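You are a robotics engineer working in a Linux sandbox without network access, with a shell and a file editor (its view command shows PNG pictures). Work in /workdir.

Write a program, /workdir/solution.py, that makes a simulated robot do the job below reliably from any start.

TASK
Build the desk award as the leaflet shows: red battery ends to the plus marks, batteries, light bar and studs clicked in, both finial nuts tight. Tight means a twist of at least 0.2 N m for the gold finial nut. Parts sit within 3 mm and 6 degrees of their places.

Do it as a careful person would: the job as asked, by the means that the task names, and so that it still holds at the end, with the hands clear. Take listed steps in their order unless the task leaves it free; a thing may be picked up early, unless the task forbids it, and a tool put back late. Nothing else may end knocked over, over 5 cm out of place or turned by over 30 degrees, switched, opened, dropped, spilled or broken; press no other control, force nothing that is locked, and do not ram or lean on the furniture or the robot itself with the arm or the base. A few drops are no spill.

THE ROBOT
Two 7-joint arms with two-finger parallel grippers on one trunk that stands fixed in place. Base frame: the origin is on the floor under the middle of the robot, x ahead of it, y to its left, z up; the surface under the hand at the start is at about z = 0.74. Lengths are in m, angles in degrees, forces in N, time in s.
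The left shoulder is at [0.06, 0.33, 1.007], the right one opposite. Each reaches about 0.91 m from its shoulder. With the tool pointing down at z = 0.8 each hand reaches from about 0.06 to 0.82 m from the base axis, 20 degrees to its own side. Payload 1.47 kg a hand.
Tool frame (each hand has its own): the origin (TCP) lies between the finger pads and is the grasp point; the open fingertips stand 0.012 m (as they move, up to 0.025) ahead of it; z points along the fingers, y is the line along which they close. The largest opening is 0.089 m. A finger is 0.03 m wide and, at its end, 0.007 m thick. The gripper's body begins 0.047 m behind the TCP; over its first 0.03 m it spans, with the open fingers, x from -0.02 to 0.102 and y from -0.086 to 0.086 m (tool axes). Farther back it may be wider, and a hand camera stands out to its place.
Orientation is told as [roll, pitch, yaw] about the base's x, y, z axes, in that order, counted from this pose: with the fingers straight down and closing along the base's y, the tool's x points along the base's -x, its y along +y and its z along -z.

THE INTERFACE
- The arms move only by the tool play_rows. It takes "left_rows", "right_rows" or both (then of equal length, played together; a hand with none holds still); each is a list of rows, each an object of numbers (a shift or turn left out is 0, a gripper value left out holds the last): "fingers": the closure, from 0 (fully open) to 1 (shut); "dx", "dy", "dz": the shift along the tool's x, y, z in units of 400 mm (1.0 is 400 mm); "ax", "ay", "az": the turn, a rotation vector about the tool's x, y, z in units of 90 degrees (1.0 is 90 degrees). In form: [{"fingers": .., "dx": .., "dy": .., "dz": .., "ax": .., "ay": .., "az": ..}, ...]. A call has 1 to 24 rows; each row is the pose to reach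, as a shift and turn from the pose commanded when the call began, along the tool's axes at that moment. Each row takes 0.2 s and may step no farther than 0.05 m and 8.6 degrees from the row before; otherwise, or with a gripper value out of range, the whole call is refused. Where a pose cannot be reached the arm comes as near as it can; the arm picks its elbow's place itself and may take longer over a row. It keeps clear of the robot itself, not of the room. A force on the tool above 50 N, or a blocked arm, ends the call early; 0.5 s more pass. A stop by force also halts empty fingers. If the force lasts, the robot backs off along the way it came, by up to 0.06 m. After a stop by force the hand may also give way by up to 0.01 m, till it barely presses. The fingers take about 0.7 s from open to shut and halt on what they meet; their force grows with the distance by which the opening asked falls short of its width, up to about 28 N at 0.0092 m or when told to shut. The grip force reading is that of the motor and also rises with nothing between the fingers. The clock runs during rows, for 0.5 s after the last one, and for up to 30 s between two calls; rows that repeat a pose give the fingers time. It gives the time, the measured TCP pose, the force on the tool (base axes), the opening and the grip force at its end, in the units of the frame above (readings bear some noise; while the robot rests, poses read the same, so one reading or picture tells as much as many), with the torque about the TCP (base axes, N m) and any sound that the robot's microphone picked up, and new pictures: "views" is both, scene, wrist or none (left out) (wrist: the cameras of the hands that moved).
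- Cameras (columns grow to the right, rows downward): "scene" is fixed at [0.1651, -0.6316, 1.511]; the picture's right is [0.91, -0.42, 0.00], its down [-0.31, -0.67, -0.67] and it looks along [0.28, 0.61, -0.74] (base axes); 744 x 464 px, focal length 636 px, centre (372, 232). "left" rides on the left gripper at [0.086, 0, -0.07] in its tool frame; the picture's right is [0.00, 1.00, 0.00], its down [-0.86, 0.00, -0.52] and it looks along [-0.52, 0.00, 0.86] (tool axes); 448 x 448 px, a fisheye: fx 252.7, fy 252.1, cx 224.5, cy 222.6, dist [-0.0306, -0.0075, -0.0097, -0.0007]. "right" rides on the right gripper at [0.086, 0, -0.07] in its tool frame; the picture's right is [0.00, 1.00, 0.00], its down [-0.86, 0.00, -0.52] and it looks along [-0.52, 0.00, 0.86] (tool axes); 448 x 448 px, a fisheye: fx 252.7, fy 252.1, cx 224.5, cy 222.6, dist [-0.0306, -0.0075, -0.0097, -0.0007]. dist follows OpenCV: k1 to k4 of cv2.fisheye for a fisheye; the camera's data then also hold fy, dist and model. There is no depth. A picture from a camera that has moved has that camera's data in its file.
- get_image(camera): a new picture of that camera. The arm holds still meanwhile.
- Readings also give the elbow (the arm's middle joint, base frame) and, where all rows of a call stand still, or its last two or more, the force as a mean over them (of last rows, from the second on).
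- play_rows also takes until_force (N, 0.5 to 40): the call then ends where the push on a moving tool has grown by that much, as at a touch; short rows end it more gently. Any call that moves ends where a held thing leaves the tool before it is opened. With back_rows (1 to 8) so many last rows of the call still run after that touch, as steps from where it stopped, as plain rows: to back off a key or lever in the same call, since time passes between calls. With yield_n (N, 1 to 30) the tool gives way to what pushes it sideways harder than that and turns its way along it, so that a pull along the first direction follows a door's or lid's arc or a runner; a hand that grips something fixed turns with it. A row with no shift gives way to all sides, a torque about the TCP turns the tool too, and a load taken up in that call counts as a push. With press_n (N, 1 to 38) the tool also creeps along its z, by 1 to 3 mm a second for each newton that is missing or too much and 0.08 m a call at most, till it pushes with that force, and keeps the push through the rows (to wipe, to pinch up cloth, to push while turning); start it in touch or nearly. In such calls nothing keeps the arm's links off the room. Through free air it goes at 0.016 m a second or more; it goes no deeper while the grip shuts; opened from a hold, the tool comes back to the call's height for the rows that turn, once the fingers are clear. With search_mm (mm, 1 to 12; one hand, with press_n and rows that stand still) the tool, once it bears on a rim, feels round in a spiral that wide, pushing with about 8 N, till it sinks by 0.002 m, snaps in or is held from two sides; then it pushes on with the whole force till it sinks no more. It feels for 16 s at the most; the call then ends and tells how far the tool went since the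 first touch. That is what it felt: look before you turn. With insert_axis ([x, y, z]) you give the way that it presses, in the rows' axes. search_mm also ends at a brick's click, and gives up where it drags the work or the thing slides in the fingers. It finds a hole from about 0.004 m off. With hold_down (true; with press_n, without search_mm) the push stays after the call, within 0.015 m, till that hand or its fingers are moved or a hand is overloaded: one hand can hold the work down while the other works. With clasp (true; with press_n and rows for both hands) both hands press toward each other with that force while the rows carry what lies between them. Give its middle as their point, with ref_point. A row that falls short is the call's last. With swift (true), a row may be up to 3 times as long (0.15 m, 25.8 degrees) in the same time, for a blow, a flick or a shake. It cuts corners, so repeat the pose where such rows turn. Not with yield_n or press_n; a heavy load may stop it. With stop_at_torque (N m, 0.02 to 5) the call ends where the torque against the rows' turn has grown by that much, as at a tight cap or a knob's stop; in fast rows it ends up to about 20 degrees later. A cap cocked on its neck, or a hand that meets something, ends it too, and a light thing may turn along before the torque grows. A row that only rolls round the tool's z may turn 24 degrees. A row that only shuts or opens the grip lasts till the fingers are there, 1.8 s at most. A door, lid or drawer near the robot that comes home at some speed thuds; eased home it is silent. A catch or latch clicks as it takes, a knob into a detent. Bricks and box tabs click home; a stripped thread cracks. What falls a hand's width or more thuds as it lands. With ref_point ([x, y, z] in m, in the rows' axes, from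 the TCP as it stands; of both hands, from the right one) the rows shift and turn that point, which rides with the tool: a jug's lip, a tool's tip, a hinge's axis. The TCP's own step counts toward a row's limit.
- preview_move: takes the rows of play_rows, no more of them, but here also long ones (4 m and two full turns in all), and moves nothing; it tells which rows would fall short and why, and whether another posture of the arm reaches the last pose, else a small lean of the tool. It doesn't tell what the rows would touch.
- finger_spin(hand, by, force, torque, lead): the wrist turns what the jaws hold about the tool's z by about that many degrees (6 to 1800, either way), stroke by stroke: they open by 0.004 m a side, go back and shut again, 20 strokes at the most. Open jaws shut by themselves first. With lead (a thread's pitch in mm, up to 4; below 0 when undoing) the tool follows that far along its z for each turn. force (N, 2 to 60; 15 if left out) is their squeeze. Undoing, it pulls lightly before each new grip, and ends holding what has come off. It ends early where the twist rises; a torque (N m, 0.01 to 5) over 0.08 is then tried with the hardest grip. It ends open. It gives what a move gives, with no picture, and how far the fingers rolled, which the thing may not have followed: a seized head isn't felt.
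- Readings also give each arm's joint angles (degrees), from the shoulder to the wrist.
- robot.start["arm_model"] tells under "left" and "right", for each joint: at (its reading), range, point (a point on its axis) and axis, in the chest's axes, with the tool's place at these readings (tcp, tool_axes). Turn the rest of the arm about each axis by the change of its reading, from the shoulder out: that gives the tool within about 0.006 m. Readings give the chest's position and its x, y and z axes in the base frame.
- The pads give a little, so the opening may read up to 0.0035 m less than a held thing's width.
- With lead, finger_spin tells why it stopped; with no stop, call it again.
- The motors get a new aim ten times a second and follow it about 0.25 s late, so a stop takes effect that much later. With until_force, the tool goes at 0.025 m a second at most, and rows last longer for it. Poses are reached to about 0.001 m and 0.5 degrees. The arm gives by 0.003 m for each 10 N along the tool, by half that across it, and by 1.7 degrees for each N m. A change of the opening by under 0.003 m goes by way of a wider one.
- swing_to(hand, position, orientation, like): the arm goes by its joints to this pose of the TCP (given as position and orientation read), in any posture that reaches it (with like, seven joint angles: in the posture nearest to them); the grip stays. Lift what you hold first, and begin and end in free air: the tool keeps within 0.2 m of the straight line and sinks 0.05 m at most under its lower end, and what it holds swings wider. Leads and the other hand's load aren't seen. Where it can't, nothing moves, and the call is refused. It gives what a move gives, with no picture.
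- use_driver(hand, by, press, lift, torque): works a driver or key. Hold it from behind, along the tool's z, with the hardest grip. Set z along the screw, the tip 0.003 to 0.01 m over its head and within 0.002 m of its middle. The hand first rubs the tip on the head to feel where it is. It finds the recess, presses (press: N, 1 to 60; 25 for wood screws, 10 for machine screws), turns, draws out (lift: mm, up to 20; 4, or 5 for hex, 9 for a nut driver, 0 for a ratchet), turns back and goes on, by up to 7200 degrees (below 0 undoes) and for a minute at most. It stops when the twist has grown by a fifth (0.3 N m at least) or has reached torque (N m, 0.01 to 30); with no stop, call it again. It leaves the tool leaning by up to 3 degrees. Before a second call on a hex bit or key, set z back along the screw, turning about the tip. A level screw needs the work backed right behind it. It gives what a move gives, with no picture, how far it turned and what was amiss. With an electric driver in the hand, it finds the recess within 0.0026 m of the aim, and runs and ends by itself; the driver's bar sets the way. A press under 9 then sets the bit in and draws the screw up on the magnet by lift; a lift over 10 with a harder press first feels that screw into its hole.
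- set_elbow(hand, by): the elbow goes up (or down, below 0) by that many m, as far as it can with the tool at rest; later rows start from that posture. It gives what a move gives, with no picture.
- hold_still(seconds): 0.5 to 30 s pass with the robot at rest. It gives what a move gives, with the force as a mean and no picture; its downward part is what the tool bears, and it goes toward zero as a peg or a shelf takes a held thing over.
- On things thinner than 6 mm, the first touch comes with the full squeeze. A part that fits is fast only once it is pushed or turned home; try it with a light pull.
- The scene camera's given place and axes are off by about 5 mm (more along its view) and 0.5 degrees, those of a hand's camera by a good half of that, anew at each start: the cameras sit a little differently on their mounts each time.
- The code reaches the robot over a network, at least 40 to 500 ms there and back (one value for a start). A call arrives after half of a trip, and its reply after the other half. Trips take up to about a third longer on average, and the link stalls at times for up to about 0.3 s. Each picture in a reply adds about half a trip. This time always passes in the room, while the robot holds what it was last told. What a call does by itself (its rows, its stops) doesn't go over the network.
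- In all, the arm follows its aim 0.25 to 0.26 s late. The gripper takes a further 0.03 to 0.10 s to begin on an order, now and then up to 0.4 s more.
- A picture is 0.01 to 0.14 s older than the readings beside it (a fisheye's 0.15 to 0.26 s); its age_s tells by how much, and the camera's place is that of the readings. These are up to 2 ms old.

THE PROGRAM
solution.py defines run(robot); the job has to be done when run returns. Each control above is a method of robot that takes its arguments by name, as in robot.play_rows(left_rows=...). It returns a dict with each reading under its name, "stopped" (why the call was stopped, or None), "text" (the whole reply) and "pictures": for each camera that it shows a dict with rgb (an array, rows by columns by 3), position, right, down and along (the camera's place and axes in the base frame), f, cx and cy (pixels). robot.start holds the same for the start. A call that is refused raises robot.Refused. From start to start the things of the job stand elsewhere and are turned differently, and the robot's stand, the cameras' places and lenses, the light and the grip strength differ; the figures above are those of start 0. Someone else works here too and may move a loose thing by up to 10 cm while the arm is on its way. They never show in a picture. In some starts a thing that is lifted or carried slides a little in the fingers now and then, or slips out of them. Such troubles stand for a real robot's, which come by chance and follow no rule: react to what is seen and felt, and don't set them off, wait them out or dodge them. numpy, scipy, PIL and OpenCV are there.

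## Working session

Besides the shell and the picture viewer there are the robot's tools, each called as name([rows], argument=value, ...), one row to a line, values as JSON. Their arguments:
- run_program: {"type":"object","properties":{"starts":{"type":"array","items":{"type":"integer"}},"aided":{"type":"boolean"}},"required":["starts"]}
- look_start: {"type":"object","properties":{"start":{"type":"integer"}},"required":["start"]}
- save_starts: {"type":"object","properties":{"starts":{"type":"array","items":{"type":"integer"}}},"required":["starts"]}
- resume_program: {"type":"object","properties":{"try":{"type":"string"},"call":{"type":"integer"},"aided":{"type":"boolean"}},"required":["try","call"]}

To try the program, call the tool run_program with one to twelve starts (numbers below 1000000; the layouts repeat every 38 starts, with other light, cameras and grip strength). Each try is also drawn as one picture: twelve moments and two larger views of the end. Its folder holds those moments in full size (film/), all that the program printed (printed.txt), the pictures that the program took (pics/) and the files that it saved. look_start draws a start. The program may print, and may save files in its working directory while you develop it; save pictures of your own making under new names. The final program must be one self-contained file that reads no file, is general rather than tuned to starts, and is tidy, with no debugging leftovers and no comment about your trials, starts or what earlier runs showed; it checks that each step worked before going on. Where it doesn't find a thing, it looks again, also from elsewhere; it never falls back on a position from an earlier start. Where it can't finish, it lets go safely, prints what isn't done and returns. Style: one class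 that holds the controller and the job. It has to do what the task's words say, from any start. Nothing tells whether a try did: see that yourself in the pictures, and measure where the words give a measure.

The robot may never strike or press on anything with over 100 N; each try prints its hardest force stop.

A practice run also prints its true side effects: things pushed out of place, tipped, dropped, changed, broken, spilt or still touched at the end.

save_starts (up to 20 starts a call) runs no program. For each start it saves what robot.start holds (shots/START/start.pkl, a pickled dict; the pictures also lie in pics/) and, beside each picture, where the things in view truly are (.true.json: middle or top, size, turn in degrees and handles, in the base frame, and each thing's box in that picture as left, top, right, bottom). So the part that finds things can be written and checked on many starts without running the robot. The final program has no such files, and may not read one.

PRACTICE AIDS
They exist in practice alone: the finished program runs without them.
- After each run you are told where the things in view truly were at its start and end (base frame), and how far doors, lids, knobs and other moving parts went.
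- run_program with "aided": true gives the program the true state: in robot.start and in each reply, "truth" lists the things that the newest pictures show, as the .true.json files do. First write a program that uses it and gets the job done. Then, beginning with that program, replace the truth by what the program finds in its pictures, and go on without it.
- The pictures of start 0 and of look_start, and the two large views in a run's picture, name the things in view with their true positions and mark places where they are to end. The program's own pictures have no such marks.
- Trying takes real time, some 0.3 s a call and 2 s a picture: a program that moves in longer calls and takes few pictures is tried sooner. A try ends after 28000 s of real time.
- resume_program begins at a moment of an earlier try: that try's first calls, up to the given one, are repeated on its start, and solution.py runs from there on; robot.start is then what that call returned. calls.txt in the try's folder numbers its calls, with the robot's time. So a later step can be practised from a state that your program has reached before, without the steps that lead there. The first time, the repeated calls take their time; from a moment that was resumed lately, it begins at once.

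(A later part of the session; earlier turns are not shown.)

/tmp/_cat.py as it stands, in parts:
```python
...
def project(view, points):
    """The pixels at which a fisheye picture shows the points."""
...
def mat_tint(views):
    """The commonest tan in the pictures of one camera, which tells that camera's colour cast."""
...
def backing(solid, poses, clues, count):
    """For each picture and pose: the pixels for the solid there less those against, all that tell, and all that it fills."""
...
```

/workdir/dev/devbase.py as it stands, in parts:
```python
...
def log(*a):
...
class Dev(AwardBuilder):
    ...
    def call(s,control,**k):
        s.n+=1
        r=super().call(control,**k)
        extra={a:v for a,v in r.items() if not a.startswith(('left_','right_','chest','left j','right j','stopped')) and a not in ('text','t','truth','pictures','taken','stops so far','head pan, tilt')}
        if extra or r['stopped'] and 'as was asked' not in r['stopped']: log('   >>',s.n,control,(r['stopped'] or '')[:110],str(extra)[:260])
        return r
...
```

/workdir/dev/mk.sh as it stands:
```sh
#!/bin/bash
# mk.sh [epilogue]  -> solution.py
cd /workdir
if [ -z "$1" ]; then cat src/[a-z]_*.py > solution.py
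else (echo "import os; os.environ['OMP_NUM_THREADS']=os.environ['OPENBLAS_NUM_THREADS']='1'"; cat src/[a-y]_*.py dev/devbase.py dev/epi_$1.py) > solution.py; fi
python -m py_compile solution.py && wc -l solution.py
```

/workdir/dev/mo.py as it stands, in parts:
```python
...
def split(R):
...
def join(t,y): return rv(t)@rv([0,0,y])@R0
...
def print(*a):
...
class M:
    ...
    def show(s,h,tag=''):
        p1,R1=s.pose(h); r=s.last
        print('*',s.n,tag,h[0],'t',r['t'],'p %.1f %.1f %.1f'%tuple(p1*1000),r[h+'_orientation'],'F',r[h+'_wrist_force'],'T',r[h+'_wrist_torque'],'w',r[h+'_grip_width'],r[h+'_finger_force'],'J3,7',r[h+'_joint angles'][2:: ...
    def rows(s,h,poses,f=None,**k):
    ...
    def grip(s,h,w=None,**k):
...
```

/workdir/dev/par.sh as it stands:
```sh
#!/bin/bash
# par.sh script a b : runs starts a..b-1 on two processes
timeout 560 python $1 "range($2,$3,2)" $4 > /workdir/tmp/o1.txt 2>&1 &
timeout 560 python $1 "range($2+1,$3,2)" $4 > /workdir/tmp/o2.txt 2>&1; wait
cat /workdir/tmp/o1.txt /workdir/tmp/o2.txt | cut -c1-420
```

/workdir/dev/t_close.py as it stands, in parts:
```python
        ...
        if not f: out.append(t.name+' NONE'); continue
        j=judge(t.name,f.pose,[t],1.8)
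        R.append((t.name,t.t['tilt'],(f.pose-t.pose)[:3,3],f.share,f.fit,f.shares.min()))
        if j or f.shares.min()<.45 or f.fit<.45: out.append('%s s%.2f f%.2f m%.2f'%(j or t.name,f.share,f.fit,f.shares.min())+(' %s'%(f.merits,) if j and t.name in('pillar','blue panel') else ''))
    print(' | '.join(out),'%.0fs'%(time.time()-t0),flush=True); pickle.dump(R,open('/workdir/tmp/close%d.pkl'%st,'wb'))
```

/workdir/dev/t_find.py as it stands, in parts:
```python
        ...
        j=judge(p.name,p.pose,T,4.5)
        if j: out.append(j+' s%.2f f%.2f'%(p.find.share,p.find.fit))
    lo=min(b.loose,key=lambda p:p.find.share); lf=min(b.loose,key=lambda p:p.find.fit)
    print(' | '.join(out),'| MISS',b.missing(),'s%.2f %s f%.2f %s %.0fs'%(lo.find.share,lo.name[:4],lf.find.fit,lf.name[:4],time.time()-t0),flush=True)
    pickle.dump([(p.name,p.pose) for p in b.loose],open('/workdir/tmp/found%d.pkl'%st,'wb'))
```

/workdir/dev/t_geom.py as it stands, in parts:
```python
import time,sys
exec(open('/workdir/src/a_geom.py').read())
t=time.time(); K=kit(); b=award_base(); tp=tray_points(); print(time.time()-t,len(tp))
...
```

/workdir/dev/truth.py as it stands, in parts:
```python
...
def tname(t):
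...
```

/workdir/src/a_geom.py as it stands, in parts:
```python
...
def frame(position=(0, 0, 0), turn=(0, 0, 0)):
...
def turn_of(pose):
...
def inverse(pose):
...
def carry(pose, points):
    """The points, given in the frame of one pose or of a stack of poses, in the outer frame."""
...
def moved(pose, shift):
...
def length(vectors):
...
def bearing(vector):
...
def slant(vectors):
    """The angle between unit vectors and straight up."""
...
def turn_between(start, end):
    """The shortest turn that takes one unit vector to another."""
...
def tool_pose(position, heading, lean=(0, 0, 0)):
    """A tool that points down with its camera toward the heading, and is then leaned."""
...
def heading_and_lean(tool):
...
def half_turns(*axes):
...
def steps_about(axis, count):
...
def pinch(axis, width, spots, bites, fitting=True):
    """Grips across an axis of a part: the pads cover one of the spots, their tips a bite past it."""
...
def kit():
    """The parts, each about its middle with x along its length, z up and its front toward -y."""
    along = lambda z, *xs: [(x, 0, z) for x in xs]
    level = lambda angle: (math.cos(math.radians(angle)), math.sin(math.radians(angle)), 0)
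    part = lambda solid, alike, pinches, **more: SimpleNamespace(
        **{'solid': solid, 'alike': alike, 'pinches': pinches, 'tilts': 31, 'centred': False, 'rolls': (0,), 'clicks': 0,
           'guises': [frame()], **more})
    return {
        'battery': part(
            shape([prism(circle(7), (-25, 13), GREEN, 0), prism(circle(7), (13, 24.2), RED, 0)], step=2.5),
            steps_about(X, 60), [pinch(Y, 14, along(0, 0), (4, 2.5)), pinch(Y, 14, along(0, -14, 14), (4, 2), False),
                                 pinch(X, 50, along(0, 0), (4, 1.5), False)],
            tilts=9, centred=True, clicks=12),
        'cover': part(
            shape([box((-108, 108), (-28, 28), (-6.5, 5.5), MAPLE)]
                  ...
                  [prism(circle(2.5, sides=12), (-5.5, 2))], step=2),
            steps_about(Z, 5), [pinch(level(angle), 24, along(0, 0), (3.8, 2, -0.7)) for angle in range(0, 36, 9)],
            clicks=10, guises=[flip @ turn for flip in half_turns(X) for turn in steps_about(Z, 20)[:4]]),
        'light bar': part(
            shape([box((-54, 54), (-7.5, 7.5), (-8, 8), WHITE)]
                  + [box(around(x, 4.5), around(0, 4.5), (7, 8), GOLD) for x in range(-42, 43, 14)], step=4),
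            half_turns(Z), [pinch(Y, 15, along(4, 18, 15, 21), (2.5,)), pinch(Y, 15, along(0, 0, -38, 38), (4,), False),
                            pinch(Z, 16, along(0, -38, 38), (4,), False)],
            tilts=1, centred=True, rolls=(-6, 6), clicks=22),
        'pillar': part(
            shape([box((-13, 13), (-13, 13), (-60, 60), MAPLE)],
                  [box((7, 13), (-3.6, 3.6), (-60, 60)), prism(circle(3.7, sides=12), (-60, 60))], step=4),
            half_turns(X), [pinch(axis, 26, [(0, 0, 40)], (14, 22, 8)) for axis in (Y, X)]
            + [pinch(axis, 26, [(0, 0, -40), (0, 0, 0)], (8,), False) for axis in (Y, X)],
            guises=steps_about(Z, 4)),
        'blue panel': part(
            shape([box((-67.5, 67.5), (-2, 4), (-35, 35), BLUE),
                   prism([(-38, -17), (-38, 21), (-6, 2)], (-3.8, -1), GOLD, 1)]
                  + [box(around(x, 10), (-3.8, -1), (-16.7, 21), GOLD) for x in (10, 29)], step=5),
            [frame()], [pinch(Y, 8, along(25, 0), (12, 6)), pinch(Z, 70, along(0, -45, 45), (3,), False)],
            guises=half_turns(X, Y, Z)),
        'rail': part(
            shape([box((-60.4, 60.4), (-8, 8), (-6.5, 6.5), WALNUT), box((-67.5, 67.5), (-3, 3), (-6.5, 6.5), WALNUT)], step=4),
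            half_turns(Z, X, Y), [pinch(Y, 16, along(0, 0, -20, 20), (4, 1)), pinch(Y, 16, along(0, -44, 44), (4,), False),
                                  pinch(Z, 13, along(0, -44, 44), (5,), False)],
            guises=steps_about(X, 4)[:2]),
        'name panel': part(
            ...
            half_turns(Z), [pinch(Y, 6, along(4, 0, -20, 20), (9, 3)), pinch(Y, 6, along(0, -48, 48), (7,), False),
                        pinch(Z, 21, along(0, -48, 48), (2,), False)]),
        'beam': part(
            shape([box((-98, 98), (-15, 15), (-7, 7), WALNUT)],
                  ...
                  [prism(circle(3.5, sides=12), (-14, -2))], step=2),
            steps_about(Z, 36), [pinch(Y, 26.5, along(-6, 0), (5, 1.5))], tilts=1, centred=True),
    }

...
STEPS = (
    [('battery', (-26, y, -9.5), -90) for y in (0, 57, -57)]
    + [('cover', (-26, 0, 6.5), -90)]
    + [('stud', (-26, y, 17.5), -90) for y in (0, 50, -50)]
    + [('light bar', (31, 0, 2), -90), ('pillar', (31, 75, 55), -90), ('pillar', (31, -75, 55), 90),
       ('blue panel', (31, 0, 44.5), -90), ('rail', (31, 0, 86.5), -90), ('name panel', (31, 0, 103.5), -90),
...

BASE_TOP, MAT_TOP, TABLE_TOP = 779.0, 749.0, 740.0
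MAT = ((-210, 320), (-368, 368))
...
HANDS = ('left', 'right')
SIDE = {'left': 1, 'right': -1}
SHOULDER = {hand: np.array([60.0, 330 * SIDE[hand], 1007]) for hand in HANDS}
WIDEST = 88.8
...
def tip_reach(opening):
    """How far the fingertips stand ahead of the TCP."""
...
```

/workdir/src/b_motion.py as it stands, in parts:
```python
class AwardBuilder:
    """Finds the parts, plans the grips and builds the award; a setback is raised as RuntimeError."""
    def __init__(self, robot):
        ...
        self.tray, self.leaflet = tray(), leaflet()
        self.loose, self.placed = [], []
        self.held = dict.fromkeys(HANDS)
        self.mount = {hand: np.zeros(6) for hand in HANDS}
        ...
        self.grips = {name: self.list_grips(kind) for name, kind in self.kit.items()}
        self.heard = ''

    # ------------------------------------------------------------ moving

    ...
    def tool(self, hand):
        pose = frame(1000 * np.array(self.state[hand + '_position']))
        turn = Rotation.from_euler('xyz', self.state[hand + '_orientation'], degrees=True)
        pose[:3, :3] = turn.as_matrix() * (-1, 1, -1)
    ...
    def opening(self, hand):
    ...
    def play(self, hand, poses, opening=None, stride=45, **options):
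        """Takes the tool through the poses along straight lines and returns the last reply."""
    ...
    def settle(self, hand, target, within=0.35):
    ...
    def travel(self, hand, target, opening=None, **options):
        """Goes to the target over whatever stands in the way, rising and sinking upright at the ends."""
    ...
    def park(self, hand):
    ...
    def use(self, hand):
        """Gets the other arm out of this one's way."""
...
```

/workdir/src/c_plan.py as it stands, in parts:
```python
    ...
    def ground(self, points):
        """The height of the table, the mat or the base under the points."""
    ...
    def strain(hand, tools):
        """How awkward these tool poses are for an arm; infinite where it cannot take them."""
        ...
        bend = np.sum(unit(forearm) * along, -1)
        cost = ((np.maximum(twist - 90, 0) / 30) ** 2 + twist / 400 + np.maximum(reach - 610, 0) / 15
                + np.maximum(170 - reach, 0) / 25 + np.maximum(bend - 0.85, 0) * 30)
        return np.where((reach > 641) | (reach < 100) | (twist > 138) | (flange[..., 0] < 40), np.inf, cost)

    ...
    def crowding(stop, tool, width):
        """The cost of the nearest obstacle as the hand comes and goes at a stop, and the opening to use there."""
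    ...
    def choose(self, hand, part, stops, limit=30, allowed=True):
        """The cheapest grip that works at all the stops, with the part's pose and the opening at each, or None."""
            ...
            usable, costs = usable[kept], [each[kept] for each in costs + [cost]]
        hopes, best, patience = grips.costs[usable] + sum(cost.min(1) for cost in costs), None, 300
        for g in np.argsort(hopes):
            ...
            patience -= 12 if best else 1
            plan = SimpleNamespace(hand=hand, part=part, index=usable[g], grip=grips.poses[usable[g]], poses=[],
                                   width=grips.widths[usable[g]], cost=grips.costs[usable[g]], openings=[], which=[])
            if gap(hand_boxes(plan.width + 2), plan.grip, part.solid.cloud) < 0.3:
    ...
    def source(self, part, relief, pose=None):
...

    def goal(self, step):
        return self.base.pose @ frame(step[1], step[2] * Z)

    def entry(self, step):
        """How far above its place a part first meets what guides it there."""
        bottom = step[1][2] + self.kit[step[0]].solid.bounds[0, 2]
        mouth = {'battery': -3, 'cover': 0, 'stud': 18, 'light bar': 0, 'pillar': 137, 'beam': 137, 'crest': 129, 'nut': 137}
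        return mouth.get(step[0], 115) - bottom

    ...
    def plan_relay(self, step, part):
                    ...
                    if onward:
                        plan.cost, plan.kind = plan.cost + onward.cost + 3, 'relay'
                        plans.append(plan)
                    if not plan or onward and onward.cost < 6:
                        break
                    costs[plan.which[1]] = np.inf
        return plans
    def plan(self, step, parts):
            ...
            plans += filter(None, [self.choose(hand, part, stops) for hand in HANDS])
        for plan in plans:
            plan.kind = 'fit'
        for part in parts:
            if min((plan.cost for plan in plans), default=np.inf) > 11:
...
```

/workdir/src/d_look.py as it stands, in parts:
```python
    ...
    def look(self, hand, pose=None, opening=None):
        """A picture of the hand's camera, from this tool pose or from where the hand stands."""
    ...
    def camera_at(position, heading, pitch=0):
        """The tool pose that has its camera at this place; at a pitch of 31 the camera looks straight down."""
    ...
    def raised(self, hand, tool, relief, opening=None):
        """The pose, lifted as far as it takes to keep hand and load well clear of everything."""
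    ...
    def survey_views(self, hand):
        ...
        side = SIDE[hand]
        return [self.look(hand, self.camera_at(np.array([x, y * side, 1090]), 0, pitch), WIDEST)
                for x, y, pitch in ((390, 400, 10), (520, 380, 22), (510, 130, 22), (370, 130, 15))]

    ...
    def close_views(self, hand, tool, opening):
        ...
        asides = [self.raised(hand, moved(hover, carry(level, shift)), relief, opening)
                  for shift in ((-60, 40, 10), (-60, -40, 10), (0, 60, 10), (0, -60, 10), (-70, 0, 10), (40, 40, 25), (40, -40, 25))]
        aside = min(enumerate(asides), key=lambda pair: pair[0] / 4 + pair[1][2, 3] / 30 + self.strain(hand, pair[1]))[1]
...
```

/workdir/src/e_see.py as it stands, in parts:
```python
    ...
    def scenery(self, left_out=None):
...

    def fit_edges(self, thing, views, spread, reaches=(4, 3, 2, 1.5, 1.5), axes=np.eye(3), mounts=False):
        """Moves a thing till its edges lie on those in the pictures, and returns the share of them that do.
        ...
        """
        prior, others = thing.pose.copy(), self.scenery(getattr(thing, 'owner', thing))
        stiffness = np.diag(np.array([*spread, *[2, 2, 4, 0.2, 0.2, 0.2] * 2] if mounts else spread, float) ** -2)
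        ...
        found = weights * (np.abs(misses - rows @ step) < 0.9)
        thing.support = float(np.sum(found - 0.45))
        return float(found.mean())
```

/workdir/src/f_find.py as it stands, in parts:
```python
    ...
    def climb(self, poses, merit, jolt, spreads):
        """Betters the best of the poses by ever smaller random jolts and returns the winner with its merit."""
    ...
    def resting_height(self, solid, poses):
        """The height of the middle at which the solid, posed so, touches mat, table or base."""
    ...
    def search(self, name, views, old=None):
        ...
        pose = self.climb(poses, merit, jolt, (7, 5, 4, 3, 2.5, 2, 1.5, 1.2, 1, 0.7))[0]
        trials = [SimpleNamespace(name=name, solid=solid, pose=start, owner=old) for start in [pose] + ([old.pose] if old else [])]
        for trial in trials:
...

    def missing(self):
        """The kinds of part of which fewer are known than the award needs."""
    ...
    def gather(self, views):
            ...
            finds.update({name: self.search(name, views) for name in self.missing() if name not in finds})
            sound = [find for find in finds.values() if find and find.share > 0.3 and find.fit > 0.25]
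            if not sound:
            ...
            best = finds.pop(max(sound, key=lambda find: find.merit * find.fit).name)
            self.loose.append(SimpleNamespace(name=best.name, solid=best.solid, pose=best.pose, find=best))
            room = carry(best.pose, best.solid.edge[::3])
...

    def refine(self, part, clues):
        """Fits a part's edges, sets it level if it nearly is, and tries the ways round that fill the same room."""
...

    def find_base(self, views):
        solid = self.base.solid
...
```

```bash
cd /workdir && python - <<'E'
p='src/f_find.py'; s=open(p).read()
old=s[s.index("        trials = [SimpleNamespace(name=name, solid=solid, pose=start"):s.index("    def missing(")]
new='''        trials = self.variants(name, pose, views, old)
        kept = len(trials)
        trials += self.variants(name, old.pose, views, old) if old else []
        poses = np.array([trial.pose for trial in trials])
        backed, told, filled = backing(solid, poses, clues, 600)
        colour = 200 * backed.sum(0) / np.sqrt((filled.sum(0) + 10) * (filled.sum(0).max() + 10))
        best = np.argmax([trial.support + colour[k] + 10 * poses[k, 2, 2] + 22 * (k == kept) for k, trial in enumerate(trials)])
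        find = trials[best]
        find.merit, find.least = merit(poses[best, None], 400)[0], np.min((backed + 10)[:, best] / (told + 20)[:, best])
        find.share = np.sort(backed[:, best] / (filled[:, best] + 10))[-2:].mean()
        return find if find.share > 0.3 and find.fit > 0.36 else None

    def variants(self, name, pose, views, old):
        """Fits of a part's edges from near a pose, set level if that fits as well, in each way that fills the same room."""
        def fitted(start, spread, reaches):
            trial = SimpleNamespace(name=name, solid=solid, pose=start, spread=spread)
            self.fit_edges(trial, views, spread, reaches, instead_of=old)
            return trial

        solid = self.kit[name].solid
        views = [view for view in views if length(project(view, pose[:3, 3]) - view.centre) < 280]
        best = fitted(pose, (3, 3, 2, 6, 6, 6), (3, 2.5, 2, 1.5))
        up = best.pose[2, :3]
        axis = np.abs(up).argmax()
        level = best.pose @ frame(turn=turn_between(np.eye(3)[axis] * np.sign(up[axis]), up))
        level[2, 3] = self.resting_height(solid, level)
        corners = carry(level, solid.corners)
        if np.abs(corners - carry(best.pose, solid.corners))[:, 2].max() < 10:
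            flat = fitted(level, (3, 3, 0.4, 0.2, 0.2, 5), (4, 3, 2, 1.5))
            steady = corners[:, 2].min() < self.ground(level[:3, 3]) + 1
            if flat.fit > best.fit - 0.1 * steady:
                best = flat
        return [fitted(best.pose @ guise, best.spread, (2, 1.5)) for guise in self.kit[name].guises]

'''
s=s.replace(old,new)
s=s.replace("sound = [find for find in finds.values() if find and find.share > 0.3 and find.fit > 0.25]","sound = [find for find in finds.values() if find and find.share > 0.4 and find.fit > 0.45]")
s=s.replace("self.loose.append(SimpleNamespace(name=best.name, solid=best.solid, pose=best.pose, find=best))","self.loose.append(best)")
old=s[s.index("    def refine("):s.index("    def find_base(")]
new='''    def forget(self, part, spot=None):
        """Takes a part off the map; a spot tells where to look for it again."""
        self.loose = [other for other in self.loose if other is not part]
        self.spots += [] if spot is None else [spot.copy()]

    def review(self, views, wanted=None):
        """Measures the wanted part, and any that the pictures contradict, anew; tells whether all pictures show the wanted one."""
        confirmed = False
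        for part in sorted(self.loose, key=lambda part: part is not wanted):
            offsets = [length(project(view, part.pose[:3, 3]) - view.centre) for view in views]
            if min(offsets) < 200 and part is not wanted:
                nearest = [views[np.argmin(offsets)]]
                backed, told, _ = backing(part.solid, part.pose[None], self.clues(nearest, part.solid, self.scenery(part)), 300).sum(1)
                if told[0] < 150 or backed[0] > 0:
                    continue
            elif part is not wanted:
                continue
            find = self.search(part.name, views, part)
            if find:
                part.pose = find.pose
                confirmed |= part is wanted and find.least > 0
            else:
                self.forget(part, part.pose[:3, 3])
        self.gather(views)
        return confirmed

'''
s=s.replace(old,new)
open(p,'w').write(s)

p='src/e_see.py'; s=open(p).read()
s=s.replace("axes=np.eye(3), mounts=False):","axes=np.eye(3), prior=None,\n                  instead_of=None, mounts=False):")
s=s.replace("prior, others = thing.pose.copy(), self.scenery(getattr(thing, 'owner', thing))","prior, others = thing.pose if prior is None else prior, self.scenery(instead_of or thing)\n        thing.fit = thing.support = 0")
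s=s.replace("""        thing.support = float(np.sum(found - 0.45))
        return float(found.mean())""","""        thing.fit, thing.support = found.mean(), np.sum(found - 0.45)
        return thing.fit""")
open(p,'w').write(s)

p='src/a_geom.py'; s=open(p).read()
s=s.replace("            guises=steps_about(Z, 4)),","            guises=steps_about(Z, 12)),")
s=s.replace("            guises=half_turns(X, Y, Z)),","            guises=[frame(Y) @ flip @ frame(-Y) for flip in half_turns(X, Y, Z)]),")
s=s.replace("""                        pinch(Z, 21, along(0, -48, 48), (2,), False)]),""","""                            pinch(Z, 21, along(0, -48, 48), (2,), False)],
            guises=[frame(x * X) for x in (0, -5, 5, -10, 10, -15, 15)]),""")
open(p,'w').write(s)

p='src/b_motion.py'; s=open(p).read()
s=s.replace("        self.loose, self.placed = [], []\n","        self.loose, self.placed, self.spots = [], [], []\n")
s=s.replace("        self.heard = ''\n","        self.heard = ''\n        self.blame = {}\n")
open(p,'w').write(s)

p='src/c_plan.py'; s=open(p).read()
s=s.replace("""        cost = ((np.maximum(twist - 90, 0) / 30) ** 2 + twist / 400 + np.maximum(reach - 610, 0) / 15
                + np.maximum(170 - reach, 0) / 25 + np.maximum(bend - 0.85, 0) * 30)
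        return np.where((reach > 641) | (reach < 100) | (twist > 138) | (flange[..., 0] < 40), np.inf, cost)""",
"""        across = length(flange[..., :2] + (0, 2 * SHOULDER[hand][1]))
        cost = ((np.maximum(twist - 90, 0) / 30) ** 2 + twist / 400 + np.maximum(reach - 610, 0) / 15
                + np.maximum(170 - reach, 0) / 25 + np.maximum(bend - 0.85, 0) * 30 + np.maximum(290 - across, 0) / 20)
        return np.where((reach > 641) | (reach < 100) | (twist > 138) | (flange[..., 0] < 40) | (across < 220), np.inf, cost)""")
s=s.replace("""        hopes, best, patience = grips.costs[usable] + sum(cost.min(1) for cost in costs), None, 300""",
"""        own = (grips.costs + self.blame.get((hand, part.name), 0))[usable]
        hopes, best, patience = own + sum(cost.min(1) for cost in costs), None, 300""")
s=s.replace("""            plan = SimpleNamespace(hand=hand, part=part, index=usable[g], grip=grips.poses[usable[g]], poses=[],
                                   width=grips.widths[usable[g]], cost=grips.costs[usable[g]], openings=[], which=[])""",
"""            plan = SimpleNamespace(hand=hand, part=part, stops=stops, grip=grips.poses[usable[g]], cost=own[g],
                                   width=grips.widths[usable[g]], poses=[], openings=[], which=[])""")
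s=s.replace("plan.cost, plan.kind = plan.cost + onward.cost + 3, 'relay'","plan.cost += onward.cost + 3")
s=s.replace("""        for plan in plans:
            plan.kind = 'fit'
""","")
s=s.replace("""                    if not plan or onward and onward.cost < 6:
                        break
                    costs[plan.which[1]] = np.inf""","""                    if not plan or onward and onward.cost < 6:
                        break
                    costs = np.where(np.arange(len(costs)) == plan.which[1], np.inf, costs)""")
s=s.replace("""    def goal(self, step):
        return self.base.pose @ frame(step[1], step[2] * Z)
""","""    def goal(self, step):
        \"\"\"A part's place, shifted as the part that carries it was found to be.\"\"\"
        goal = self.base.pose @ frame(step[1], step[2] * Z)
        for part in self.placed:
            if (step[0], part.name) in (('stud', 'cover'), ('crest', 'beam')):
                goal[:2, 3] += part.pose[:2, 3] - self.goal(part.step)[:2, 3]
        return goal
""")
open(p,'w').write(s)

p='src/d_look.py'; s=open(p).read()
s=s.replace("""        return [self.look(hand, self.camera_at(np.array([x, y * side, 1090]), 0, pitch), WIDEST)
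                for x, y, pitch in ((390, 400, 10), (520, 380, 22), (510, 130, 22), (370, 130, 15))]""",
"""        return [self.look(hand, self.camera_at(np.array([x, y * side, 1090]), heading * side, pitch), WIDEST)
                for x, y, heading, pitch in ((300, 470, 90, 5), (390, 400, 0, 10), (520, 380, 0, 22), (510, 130, 0, 22), (370, 130, 0, 15))]""")
s=s.replace("for shift in ((-60, 40, 10), (-60, -40, 10), (0, 60, 10), (0, -60, 10), (-70, 0, 10), (40, 40, 25), (40, -40, 25))]",
"for shift in ((-50, 75, 15), (-50, -75, 15), (0, 85, 15), (0, -85, 15), (-70, 0, 10), (40, 50, 25), (40, -50, 25))]")
s+='''
    def views_over(self, spot):
        """Pictures of a spot and its surroundings from three sides."""
        hand = HANDS[int(spot[1] < 0)]
        self.use(hand)
        relief, views = self.relief(), []
        for around_z in (0, 120, 240):
            place = np.clip(spot + carry(frame(turn=around_z * Z), 75 * X), (300, -560, 1010), (700, 560, 1010))
            outward = bearing(place - SHOULDER[hand])
            tools = [self.raised(hand, self.camera_at(place, outward + twist, 15), relief, WIDEST) for twist in (0, -50, 50)]
            tool = min(tools, key=lambda tool: self.strain(hand, tool) + carry(inverse(tool), spot)[0] / -100)
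            if np.isfinite(self.strain(hand, tool)):
                views.append(self.look(hand, tool, WIDEST))
        return views
'''
open(p,'w').write(s)
E
cat > src/g_hold.py <<'E'

    # ------------------------------------------------------------ taking and setting down

    def study(self, step):
        """A plan for the step whose part has just been measured from close by."""
        for _ in range(5):
            self.seek(step[0])
            plan = self.plan(step, [part for part in self.loose if part.name == step[0]])
            if not plan:
                raise RuntimeError('no way to take the %s' % step[0])
            self.use(plan.hand)
            views = self.close_views(plan.hand, plan.poses[0] @ plan.grip, plan.openings[0])
            if self.review(views, plan.part) and not (self.spots and self.missing()):
                relief = self.relief(plan.part)
                stops = [self.source(plan.part, relief), SimpleNamespace(**{**vars(plan.stops[1]), 'relief': relief})]
                plan = self.choose(plan.hand, plan.part, stops, plan.cost + 5)
                if plan:
                    plan.views = views
                    return plan
        raise RuntimeError('the %s is not where it was seen' % step[0])

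    def pick(self, plan):
        hand, part, tool = plan.hand, plan.part, plan.poses[0] @ plan.grip
        self.travel(hand, tool @ frame(-25 * Z), plan.openings[0])
        reply = self.play(hand, [tool @ frame(-8 * Z), tool @ frame(-4 * Z), tool], stride=5, until_force=5)
        if reply['stopped'] and carry(inverse(self.tool(hand)), tool[:3, 3])[2] > 3.5:
            raise RuntimeError('the fingers meet something on their way to the %s' % part.name)
        if not reply['stopped']:
            self.settle(hand, tool, 0.6)
        view = self.look(hand)
        part.pose = plan.poses[0]
        if self.shown(part, view) < 0:
            raise RuntimeError('the %s is not between the fingers' % part.name)
        self.fit_edges(part, plan.views + [view], (0.7, 0.7, 0.5, 0.5, 0.5, 1), (3, 2, 1.5))
        self.play(hand, [self.tool(hand)] * 4, opening=0)
        if not -4 < self.opening(hand) - plan.width < 2.5:
            raise RuntimeError('the fingers have not closed on the %s' % part.name)
        planned, seen = inverse(plan.grip), inverse(self.tool(hand)) @ part.pose
        part.grip = self.slid(planned, *(seen - planned)[[0, 2], 3], turn_of(seen @ plan.grip)[1])
        part.width, self.held[hand] = plan.width, part
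        self.forget(part)

    def shown(self, part, view):
        """How well a picture's colours agree with a part, from -1 to 1."""
        clues = self.clues([view], part.solid, self.scenery(part))
        backed, told, _ = backing(part.solid, part.pose[None], clues, 400)[:, 0, 0]
        return backed / (told + 30)

    @staticmethod
    def slid(grip, x, z, turn):
        """A part's pose in the hand after it has slid along the pads and turned on them."""
        return frame(grip[:3, 3] + (x, 0, z), turn * Y) @ moved(grip, -grip[:3, 3])

    def gauge(self, hand, view):
        """Measures in a picture how the held part now sits between the fingers."""
        load, axes = self.held[hand], view.tool[:3, :3]
        if self.opening(hand) < load.width - 4.5:
            raise RuntimeError('the %s has slipped out' % load.name)
        known, clues = view.tool @ load.grip, self.clues([view], load.solid, self.scenery())

        def merit(poses, points):
            backed, _, filled = backing(load.solid, poses, clues, 2 * points)[:, 0]
            slides = (poses - known)[:, :3, 3] @ axes
            return backed / np.sqrt(filled + 50) * (1 - np.sum((slides / (40, 1, 70)) ** 2, 1))

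        def jolt(poses, spread):
            grips, noise = inverse(view.tool) @ poses, self.random.normal(0, spread, (len(poses), 3))
            return view.tool @ np.array([self.slid(grip, *slide) for grip, slide in zip(grips, noise * (1, 1.5, 1.5))])

        likeliest = self.climb(jolt(np.tile(known, (300, 1, 1)), 3), merit, jolt, (1.2, 0.6))[0]
        firm, slipped = (SimpleNamespace(solid=load.solid, pose=pose) for pose in (known, likeliest))
        self.fit_edges(firm, [view], (0.4, 0.3, 0.4, 0.3, 0.7, 0.3), (3, 2, 1.5), axes)
        self.fit_edges(slipped, [view], (2, 0.3, 4, 0.3, 4, 0.3), (4, 3, 2, 1.5), axes, prior=known)
        seen = inverse(view.tool) @ (slipped if slipped.fit > firm.fit + 0.1 else firm).pose
        load.trials = firm, slipped, likeliest, known
        load.grip = self.slid(load.grip, *(seen - load.grip)[[0, 2], 3], turn_of(seen @ inverse(load.grip))[1])

    def hover(self, hand, pose, height):
        """Brings the held part over a pose and measures its seat in the hand there."""
        self.gauge(hand, self.look(hand, moved(pose, height * Z) @ inverse(self.held[hand].grip)))

    def height_over(self, hand, pose):
        return (self.tool(hand) @ self.held[hand].grip - pose)[2, 3]

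    def sink(self, hand, pose, edges=(0,), force=5):
        """Lowers the held part till it touches or is past a pose, slowly near the heights where it may meet an edge."""
        here, poses = self.tool(hand), []
        start = height = self.height_over(hand, pose)
        while height > -4:
            height -= 2 if min(abs(height - 2 - edge) for edge in edges) < 5 else 5
            poses.append(moved(here, (height - start) * Z))
        if poses:
            self.play(hand, poses, until_force=force)

    def let_go(self, hand, opening):
        """Opens the hand and returns the part, posed where it was held."""
        part, self.held[hand] = self.held[hand], None
        part.pose = self.tool(hand) @ part.grip
        self.loose.append(part)
        self.play(hand, [self.tool(hand)] * 4, opening)
        return part

    def back_off(self, hand, distance=45, **options):
        """Draws the empty hand back along its fingers."""
        return self.play(hand, [self.tool(hand) @ frame(-distance * Z)] * 3, stride=12, **options)

    def set_down(self, hand, pose, opening):
        self.hover(hand, pose, 25)
        self.settle(hand, moved(pose, 7 * Z) @ inverse(self.held[hand].grip), 0.6)
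        self.sink(hand, pose, force=3)
        self.let_go(hand, opening)
        self.back_off(hand)
E
cat > src/h_fit.py <<'E'

    # ------------------------------------------------------------ fitting

    def press(self, hand, force, turn=0, **options):
        """Pushes straight down with this force, turning clockwise meanwhile if asked."""
        here = self.tool(hand)
        turned = frame(here[:3, 3], -turn * Z) @ moved(here, -here[:3, 3])
        down = [float(part) for part in -here[2, :3]]
        return self.play(hand, [here] * 5 + [turned] * 2, press_n=force, insert_axis=down, **options)

    def is_home(self, hand, seat, slack):
        """Whether the held part has come down to its seat; if it seems not to, a picture tells whether it has slid."""
        if slack < self.height_over(hand, seat) < slack + 9:
            self.gauge(hand, self.look(hand))
        return self.height_over(hand, seat) <= slack

    def insert(self, step, plan):
        """Lowers the held part into its place, feeling for the way in where it meets an edge."""
        hand, seat, kind, entry = plan.hand, plan.poses[1], self.kit[step[0]], self.entry(step)
        for _ in range(3):
            self.hover(hand, seat, entry + 14)
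            self.settle(hand, moved(seat, (entry + 4) * Z) @ inverse(plan.part.grip))
            self.heard = ''
            for searches in range(3):
                if searches:
                    self.press(hand, 10, search_mm=2 + searches)
                self.sink(hand, seat, (0, entry))
                if kind.clicks and kind.slack < 4 and 'snap' not in self.heard:
                    self.press(hand, kind.clicks)
                if 'snap' in self.heard or self.is_home(hand, seat, kind.slack):
                    return
            self.play(hand, [moved(self.tool(hand), (entry + 14 - self.height_over(hand, seat)) * Z)], stride=8)
        raise RuntimeError('the %s does not go in' % step[0])

    def push_home(self, hand, part):
        """Presses on a part with shut fingertips till it clicks."""
        top = part.pose[:3, 3] + (carry(part.pose, part.solid.corners)[:, 2].max() - part.pose[2, 3] + tip_reach(0)) * Z
        stop = self.stop([], self.relief(part), loose=False)
        tools = [tool_pose(top, heading) for heading in range(0, 360, 10)]
        tool = min(tools, key=lambda tool: self.strain(hand, tool) + self.crowding(stop, tool, 0)[0])
        self.travel(hand, moved(tool, 12 * Z), 0)
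        self.settle(hand, moved(tool, 6 * Z), 0.6)
        self.play(hand, [moved(tool, -8 * Z)], stride=2.5, until_force=5)
        for force in (14, 22, 30):
            if 'snap' not in self.heard:
                self.press(hand, force)
        self.back_off(hand, 25)
        return self.look(hand, moved(tool, 30 * Z), 40)

    def screw(self, hand, seat):
        """Runs the held nut down its rod and tightens it."""
        self.press(hand, 4, turn=50)
        turned = 0
        while turned < 3600:
            reply = self.call('finger_spin', hand=hand, by=600, force=15, torque=TIGHT, lead=THREAD_PITCH)
            turned += abs(reply.get('fingers rolled', 600))
            if 'rose to the torque' in (reply['stopped'] or ''):
                return
            if 'nothing' in (reply['stopped'] or ''):
                break
            here = self.tool(hand)
            self.settle(hand, tool_pose((*seat[:2, 3], here[2, 3]), heading_and_lean(here)[0]))
        raise RuntimeError('the nut does not tighten')

    def fit(self, step, plan):
        """Puts the held part in its place, makes it fast, and checks that it is there."""
        hand, kind = plan.hand, self.kit[step[0]]
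        self.insert(step, plan)
        if step[0] == 'nut':
            self.screw(hand, plan.poses[1])
        part = self.let_go(hand, max(plan.openings[1], self.opening(hand)))
        views = [self.look(hand), self.view_of(hand, self.back_off(hand, 40, views='wrist'))]
        if kind.clicks and 'snap' not in self.heard:
            self.check(step, part, views, 6)
            views = [self.push_home(hand, part)]
            if 'snap' not in self.heard:
                raise RuntimeError('the %s does not click in' % step[0])
        self.check(step, part, views, 2.8)
        self.forget(part)
        part.step = step
        self.placed.append(part)

    def check(self, step, part, views, height):
        """Measures a part that has been let go and makes sure that it sits in its place, or no higher than this over it."""
        places = [self.goal(step) @ twin for twin in self.kit[part.name].alike]
        place = min(places, key=lambda place: length(turn_of(inverse(place) @ part.pose)))
        part.pose = place
        self.fit_edges(part, views, (1.5, 1.5, 1.5, 2, 2, 2), (5, 4, 3, 2, 1.5))
        miss = (part.pose - place)[:3, 3]
        part.report = miss, turn_of(part.pose @ inverse(place)), part.fit, self.shown(part, views[-1])
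        if self.shown(part, views[-1]) < 0 or length(miss[:2]) > 2.8 or miss[2] > height:
            raise RuntimeError('the %s does not sit in its place' % step[0])
E
cat > src/i_job.py <<'E'

    # ------------------------------------------------------------ the job

    def survey(self):
        """Finds the base, learns from it how the cameras sit on the hands, and finds the parts."""
        views = [view for hand in HANDS for view in self.survey_views(hand)]
        self.cast = {hand: mat_tint([view for view in views if view.hand == hand]) for hand in HANDS}
        if self.find_base(views) < 0.3:
            self.base.pose = None
            raise RuntimeError('the base is not to be seen')
        views += [view for hand in HANDS[::-1] for view in self.base_views(hand)]
        self.fit_edges(self.base, views, (10, 10, 0.1, 0.01, 0.01, 1), (4, 3, 2, 2, 1.5, 1.5), mounts=True)
        self.gather(views)

    def seek(self, name):
        """Looks for lost parts where they were last known, and all over the bench if none of this kind is left."""
        while self.spots and self.missing():
            self.review(self.views_over(self.spots.pop()))
        self.spots = []
        for hand in HANDS[::SIDE['left' if name in ('cover', 'rail', 'name panel', 'blue panel') else 'right']]:
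            if not any(part.name == name for part in self.loose):
                self.review(self.survey_views(hand))
        for x, y in ((-170, 0), (0, 0), (-130, 300), (-130, -300), (120, 330), (60, -450)):
            if not any(part.name == name for part in self.loose):
                self.review(self.views_over(carry(self.base.pose, (x, y, -30))))

    def recover(self, plan):
        """After a setback: puts back what is still in hand, notes what is lost, and gets the hand clear."""
        hand, load = plan.hand, self.held[plan.hand]
        grips = self.grips[plan.part.name]
        similar = np.einsum('gij,ij->g', grips.poses[:, :3, :3], plan.grip[:3, :3]) > 2.8
        self.blame[hand, plan.part.name] = self.blame.get((hand, plan.part.name), 0) + 1.0 * similar
        if load:
            self.play(hand, [self.tool(hand)] * 4, opening=0)
            if self.opening(hand) > load.width - 4.5:
                return self.set_down(hand, plan.poses[0], plan.openings[0])
            self.held[hand] = None
            self.spots.append(self.tool(hand)[:3, 3])
        self.play(hand, [self.tool(hand)] * 4, max(plan.openings[1], self.opening(hand)))
        self.back_off(hand)

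    def carry_out(self, step):
        """Does one step of the leaflet, trying again after setbacks."""
        self.blame, plan, trouble = {}, None, None
        for _ in range(12):
            try:
                if plan:
                    self.recover(plan)
                plan = None
                plan = self.study(step)
                self.pick(plan)
                if not plan.stops[1].loose:
                    return self.fit(step, plan)
                self.set_down(plan.hand, plan.poses[1], plan.openings[1])
                plan = None
            except (RuntimeError, self.robot.Refused) as setback:
                trouble = setback
                self.note(step, setback)
        raise RuntimeError(trouble or 'the %s cannot be brought to its place' % step[0])

    def note(self, step, setback):
        print('Setback with the %s: %s' % (step[0], str(setback).split(';')[0]))

    def build(self):
        try:
            self.survey()
            for step in STEPS:
                self.carry_out(step)
            print('The award is built.')
        except (RuntimeError, self.robot.Refused) as trouble:
            print('Stopped: %s. Not done: %s.' % (trouble, ', '.join(step[0] for step in STEPS[len(self.placed):])))
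        for hand in HANDS:
            try:
                self.park(hand)
            except (RuntimeError, self.robot.Refused) as trouble:
                print('The %s hand is not back at rest: %s' % (hand, trouble))
E
cat > src/z_run.py <<'E'


def run(robot):
    AwardBuilder(robot).build()
E
python - <<'E'
p='/workdir/src/a_geom.py'; s=open(p).read()
s=s.replace("'clicks': 0,\n           'guises'","'clicks': 0,\n           'slack': 1.8, 'guises'")
s=s.replace("rolls=(-6, 6), clicks=22),","rolls=(-6, 6), clicks=22, slack=6.5),")
s=s.replace("(5, 1.5))], tilts=1, centred=True),","(5, 1.5))], tilts=1, centred=True, slack=7.7),")
s=s.replace("BASE_TOP, MAT_TOP, TABLE_TOP =","TIGHT, THREAD_PITCH = 0.3, 1.0\nBASE_TOP, MAT_TOP, TABLE_TOP =")
open(p,'w').write(s)
E
cat > dev/epi_job.py <<'E'
def R(x,n=1): return str(np.round(np.array(x,float),n).tolist()).replace(' ','')
class Job(Dev):
    def true(s,name,pos):
        c=[t for t in s.truth or [] if tname(t)==name]
        if c:
            t=min(c,key=lambda t:length(1000*np.array(t['centre'])-pos)); return 1000*np.array(t['centre']),t
        return None,None
    def err(s,p,pose=None,axes=np.eye(3)):
        pose=p.pose if pose is None else pose
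        c,t=s.true(p.name,pose[:3,3])
        return '' if t is None else 'err%s ty%d,%d'%(R((pose[:3,3]-c)@axes),t['yaw'],t['tilt'])
    def view_of(s,hand,reply):
        s.truth=reply.get('truth'); v=super().view_of(hand,reply)
        pickle.dump(dict(n=v.number,mount=s.mount,cast=s.cast,base=s.base.pose,loose=[(p.name,p.pose) for p in s.loose],placed=[(p.name,p.pose) for p in s.placed],held={h:p and (p.name,p.grip,p.width) for h,p in s.held.items()}),s.wf); s.wf.flush()
        return v
    def T(s): return 't%d c%d v%d'%(s.state['t'],s.n,s.nv)
    def survey_views(s,h): s.tag='survey'; return super().survey_views(h)
    def base_views(s,h): s.tag='base'; return super().base_views(h)
    def views_over(s,spot): s.tag='over'; log('  over',R(spot,0),s.missing(),s.T()); return super().views_over(spot)
    def close_views(s,*a): s.tag='close'; return super().close_views(*a)
    def gather(s,views):
        n=len(s.loose); super().gather(views)
        for p in s.loose[n:]: log('  found',p.name,R(p.pose[:3,3],0),'y%d t%d s%.2f f%.2f'%(bearing(p.pose[:3,0]),slant(p.pose[:3,2]),p.share,p.fit))
        if s.missing(): log('  MISSING',s.missing())
    def search(s,name,views,old=None):
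        f=super().search(name,views,old)
        if old: log('  re',name,*(('d'+R((f.pose-old.pose)[:3,3]),'y%d t%d s%.2f f%.2f l%.2f'%(bearing(f.pose[:3,0]),slant(f.pose[:3,2]),f.share,f.fit,f.least),s.err(f)) if f else ('LOST',R(old.pose[:3,3],0))),'v%d'%s.nv)
        return f
    def carry_out(s,step): log('STEP',step[0],step[1][1],s.T(),'cpu%d'%time.process_time()); return super().carry_out(step)
    def pick(s,p):
        s.tag='pick'
        log('  plan',p.hand,'relay' if p.stops[1].loose else 'fit','%.1f'%p.cost,R(p.poses[0][:3,3],0),'>',R(p.poses[1][:3,3],0),'lean',R([slant(-(q@p.grip)[:3,2]) for q in p.poses],0),'head',R([heading_and_lean(q@p.grip)[0] for q in p.poses],0),'grip',R(p.grip[:3,3],0),p.openings)
        super().pick(p); log('  held w%.1f'%s.opening(p.hand),R((p.part.grip-inverse(p.grip))[:3,3]),s.T())
    def gauge(s,h,v):
        l=s.held[h]; g=l.grip; super().gauge(h,v); f,sl,li,kn=l.trials; A=v.tool[:3,:3]
        d=lambda p:R([*((p-kn)[:3,3]@A)[[0,2]],(turn_of(p@inverse(kn))@A)[1]])
        log('  gauge','firm%s %.2f'%(d(f.pose),f.fit),'slip%s %.2f'%(d(sl.pose),sl.fit),'col'+d(li),'SLID' if sl.fit>f.fit+.1 else '',s.err(l,kn,A),'v%d'%v.number)
    def hover(s,*a): s.tag='hover'; super().hover(*a); s.tag='in'
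    def sink(s,h,pose,*a,**k):
        super().sink(h,pose,*a,**k); s.seat_=pose
        log('  sink',R((s.tool(h)@s.held[h].grip-pose)[:3,3]),'F',R(s.state[h+'_wrist_force'],0),'c%d'%s.n)
    def press(s,h,f,**k):
        r=super().press(h,f,**k)
        log('  press',f,k or '',R((s.tool(h)@s.held[h].grip-s.seat_)[:3,3]) if s.held[h] else R(s.tool(h)[:3,3]),'F',R(s.state[h+'_wrist_force'],0),'c%d'%s.n); return r
    def check(s,step,p,views,hh):
        try: super().check(step,p,views,hh)
        finally:
            c,t=s.true(p.name,p.pose[:3,3]); g=s.base.pose@frame(step[1],step[2]*Z)
            log('  check',R(p.report[0]),R(p.report[1],0),'f%.2f s%.2f'%p.report[2:],'' if t is None else 'TRUE%s y%d t%d'%(R(c-g[:3,3]),t['yaw'],t['tilt']),'v%d'%s.nv)
    def note(s,step,e): log('  SETBACK',str(e)[:140],s.T())
    def call(s,control,**k):
        r=AwardBuilder.call(s,control,**k); s.n+=1; st=r['stopped'] or ''
        x=[str(r[a]) if a=='heard' else '%s=%s'%(a[:50],str(r[a])[:150]) for a in r if a in('heard','fingers rolled') or 'out of reach' in a or 'short' in a]
        if x or st and 'as was asked' not in st: log('   >>',s.n,st.split(';')[0][-70:],*x,*([R(s.tool(k['hand'])[:3,3]),s.state[k['hand']+'_orientation']] if control=='finger_spin' else []))
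        return r
def run(robot):
    import gc
    b=Job(robot); b.wf=open('world.pkl','wb')
    try: b.build()
    except Exception: log(traceback.format_exc()); raise
    log('END',len(b.placed),b.T(),'cpu%d'%time.process_time())
E
sed -i 's/p\.find\.share,p\.find\.fit/p.share,p.fit/; s/p\.find\.share/p.share/g; s/p\.find\.fit/p.fit/g; s/lo\.find\./lo./; s/lf\.find\./lf./' dev/t_find.py
sed -i "s/f.shares.min()/f.least/g; s/+(' %s'%(f.merits,) if j and t.name in('pillar','blue panel') else '')//; s/\[t\],1.8)/[t],2.4)/" dev/t_close.py
dev/mk.sh job; dev/par.sh dev/t_find.py 38 76 | grep -v '^.. | MISS \[\]' | cut -c1-200
```

```text
1571 solution.py
38 | pillar d[0, -1, 0] y90 t0/0 s0.79 f0.74 | MISS ['rail'] s0.56 blue f0.67 cove 17s
40 | MISS ['rail', 'nut'] s0.52 blue f0.76 cres 16s
42 | nut d[-44, -31, 0] y0 t0/0 s0.54 f0.46 | MISS ['pillar', 'crest'] s0.54 nut f0.46 nut 17s
44 | MISS ['rail'] s0.47 blue f0.65 batt 17s
46 | MISS ['pillar', 'rail'] s0.57 blue f0.66 cove 17s
48 | MISS ['pillar', 'rail'] s0.57 blue f0.72 ligh 15s
50 | name panel d[3, 0, 4] y1 t0/106 s0.94 f0.47 | MISS ['pillar', 'rail'] s0.62 stud f0.47 name 18s
52 | MISS ['pillar', 'rail'] s0.60 stud f0.75 blue 13s
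54 | MISS ['pillar', 'rail'] s0.47 blue f0.62 cres 15s
56 | MISS ['pillar'] s0.59 stud f0.72 cove 18s
58 | MISS ['rail'] s0.58 stud f0.66 ligh 19s
60 | MISS ['rail'] s0.42 blue f0.74 cres 17s
62 | MISS ['rail'] s0.63 blue f0.70 cove 14s
64 | stud d[2, 1, 0] y0 t130/37 s0.86 f0.70 | MISS ['pillar', 'rail'] s0.65 blue f0.70 stud 13s
66 | MISS ['pillar', 'rail'] s0.55 blue f0.60 ligh 12s
68 | MISS ['rail'] s0.56 blue f0.65 cres 15s
70 | MISS ['pillar', 'rail'] s0.59 stud f0.73 cove 16s
72 | stud d[2, 2, 7] y-13 t90/0 s0.65 f0.53 | MISS ['rail'] s0.54 blue f0.53 stud 24s
74 | MISS ['pillar', 'rail'] s0.46 blue f0.70 ligh 17s
39 | MISS ['rail'] s0.58 blue f0.65 cove 16s
41 | MISS ['rail'] s0.60 blue f0.62 batt 17s
43 | blue panel d[6, 6, -1] y180 t8/0 s0.54 f0.66 | MISS ['pillar', 'rail'] s0.54 blue f0.61 ligh 14s
45 | MISS ['pillar', 'rail'] s0.50 blue f0.63 ligh 13s
47 | MISS ['rail'] s0.58 blue f0.74 blue 18s
49 | MISS ['pillar', 'rail', 'beam'] s0.44 blue f0.66 cres 15s
51 | nut d[7, 0, -4] y-0 t90/26 s0.78 f0.56 | MISS ['pillar'] s0.60 name f0.56 nut 13s
53 | MISS ['pillar', 'rail'] s0.54 stud f0.61 cove 12s
55 | MISS ['pillar', 'rail'] s0.54 blue f0.72 cres 12s
57 | MISS ['pillar'] s0.55 blue f0.71 name 17s
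59 | MISS ['pillar', 'rail'] s0.43 blue f0.74 cres 17s
61 | MISS ['pillar', 'rail'] s0.58 blue f0.68 cove 16s
65 | stud d[0, 1, 2] y-28 t44/0 s0.51 f0.65 | MISS ['rail'] s0.51 stud f0.65 stud 15s
67 | MISS ['pillar', 'rail'] s0.53 blue f0.68 cove 12s
69 | MISS ['blue panel', 'rail'] s0.63 stud f0.67 cres 16s
71 | MISS ['pillar', 'rail'] s0.63 blue f0.70 batt 14s
73 | MISS ['pillar', 'rail', 'name panel'] s0.56 stud f0.71 cove 15s
75 | MISS ['pillar', 'rail'] s0.59 blue f0.70 cove 18s
```

```bash
cd /workdir && python - <<'E'
p='src/f_find.py'; s=open(p).read()
s=s.replace("        return find if find.share > 0.3 and find.fit > 0.36 else None\n","        return find\n")
s=s.replace("""            if find:
                part.pose = find.pose""","""            if find and find.share > 0.2 and find.fit > 0.36:
                part.pose = find.pose""")
open(p,'w').write(s)
E
dev/mk.sh job; dev/par.sh dev/t_find.py 38 76 | grep -v '^.. | MISS \[\]' | cut -c1-200
```

```text
1571 solution.py
38 | pillar d[0, -1, 0] y90 t0/0 s0.79 f0.74 | MISS [] s0.56 blue f0.67 cove 19s
50 | name panel d[3, 0, 4] y1 t0/106 s0.93 f0.47 | MISS [] s0.62 stud f0.47 name 25s
52 | beam d[7, 0, 9] y0 t90/0 s0.85 f0.47 | MISS [] s0.60 blue f0.47 beam 20s
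64 | pillar d[0, 0, 0] y90 t0/0 s0.87 f0.76 | MISS [] s0.65 blue f0.73 cres 22s
68 | cover d[-2, 6, -2] y1 t3/3 s0.93 f0.65 | MISS [] s0.56 blue f0.65 cres 16s
72 | stud d[0, 3, 7] y-30 t90/0 s0.76 f0.55 | MISS [] s0.54 blue f0.55 stud 33s
43 | pillar d[0, 0, 0] y91 t0/0 s0.84 f0.68 | MISS [] s0.45 blue f0.61 ligh 19s
51 | name panel d[0, 1, 0] y-0 t180/0 s0.61 f0.80 | MISS [] s0.60 stud f0.77 pill 20s
53 | pillar d[0, 0, 0] y91 t0/0 s0.92 f0.66 | MISS [] s0.55 stud f0.61 cove 21s
65 | stud d[0, 1, 2] y0 t143/28 s0.79 f0.69 | MISS [] s0.58 blue f0.67 cove 18s
67 | pillar d[0, 0, 0] y91 t0/0 s0.87 f0.76 | MISS [] s0.54 blue f0.68 cove 16s
71 | pillar d[-1, 0, 0] y-102 t0/0 s0.93 f0.57 | MISS [] s0.61 stud f0.57 pill 18s
73 | pillar d[0, 1, 0] y90 t0/0 s0.90 f0.73 | MISS [] s0.55 stud f0.71 cove 21s
```

```bash
cd /workdir && dev/par.sh dev/t_close.py 38 76 | grep '|' | cut -c1-260
```

```text
38 | stud d[0, -2, 1] y0 t0/0 s0.79 f0.86 m0.83 6s
50 | name panel d[0, -3, 6] y-1 t39/106 s0.87 f0.48 m0.98 | stud d[1, -1, 2] y-0 t1/0 s0.78 f0.92 m0.80 4s
52 | rail d[-1, 0, 2] y0 t1/0 s0.86 f0.88 m0.99 | stud s0.21 f0.71 m0.11 5s
54 | stud d[21, 6, 7] y8 t90/0 s0.22 f0.19 m0.27 5s
56 | beam d[4, 12, 91] y41 t90/0 s0.00 f0.00 m0.50 5s
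58 | name panel s0.11 f0.66 m0.14 5s
64 | stud s0.46 f0.73 m0.07 | nut s0.43 f0.88 m0.25 5s
66 | stud d[1, 1, 2] y0 t3/0 s0.58 f0.86 m0.52 5s
68 | battery s-0.02 f0.41 m-0.98 | stud d[-1, 1, 0] y0 t90/83 s0.77 f0.48 m0.85 5s
70 | name panel s0.15 f0.71 m0.06 5s
39 | name panel s0.51 f0.58 m0.44 6s
41 | stud d[1, -1, 3] y-0 t3/0 s0.66 f0.84 m0.88 5s
45 | stud d[1, 0, 3] y-1 t2/0 s0.76 f0.89 m0.81 | stud d[1, 0, 0] y0 t34/25 s0.78 f0.49 m0.86 6s
49 | blue panel d[0, 3, 0] y-0 t0/0 s0.66 f0.50 m0.79 | name panel s0.21 f0.44 m0.25 5s
51 | name panel d[0, 0, -1] y0 t179/0 s0.74 f0.58 m0.83 5s
53 | stud d[1, 1, 2] y-0 t1/0 s0.77 f0.95 m0.80 5s
55 | blue panel d[0, 3, 0] y0 t0/0 s0.69 f0.60 m0.76 | stud s0.09 f0.51 m-0.97 7s
59 | rail s0.08 f0.51 m-0.68 5s
61 | cover d[18, -10, 30] y36 t76/0 s0.01 f0.07 m-0.20 5s
63 | blue panel d[1, 2, 0] y-0 t0/0 s0.65 f0.64 m0.74 5s
65 | blue panel d[1, 3, 0] y0 t0/0 s0.63 f0.62 m0.69 | stud d[-1, 2, 1] y0 t0/0 s0.78 f0.91 m0.84 5s
71 | stud d[-1, -1, 2] y-0 t3/0 s0.80 f0.85 m0.88 | stud d[-1, 0, 2] y-0 t1/0 s0.81 f0.94 m0.86 5s
```

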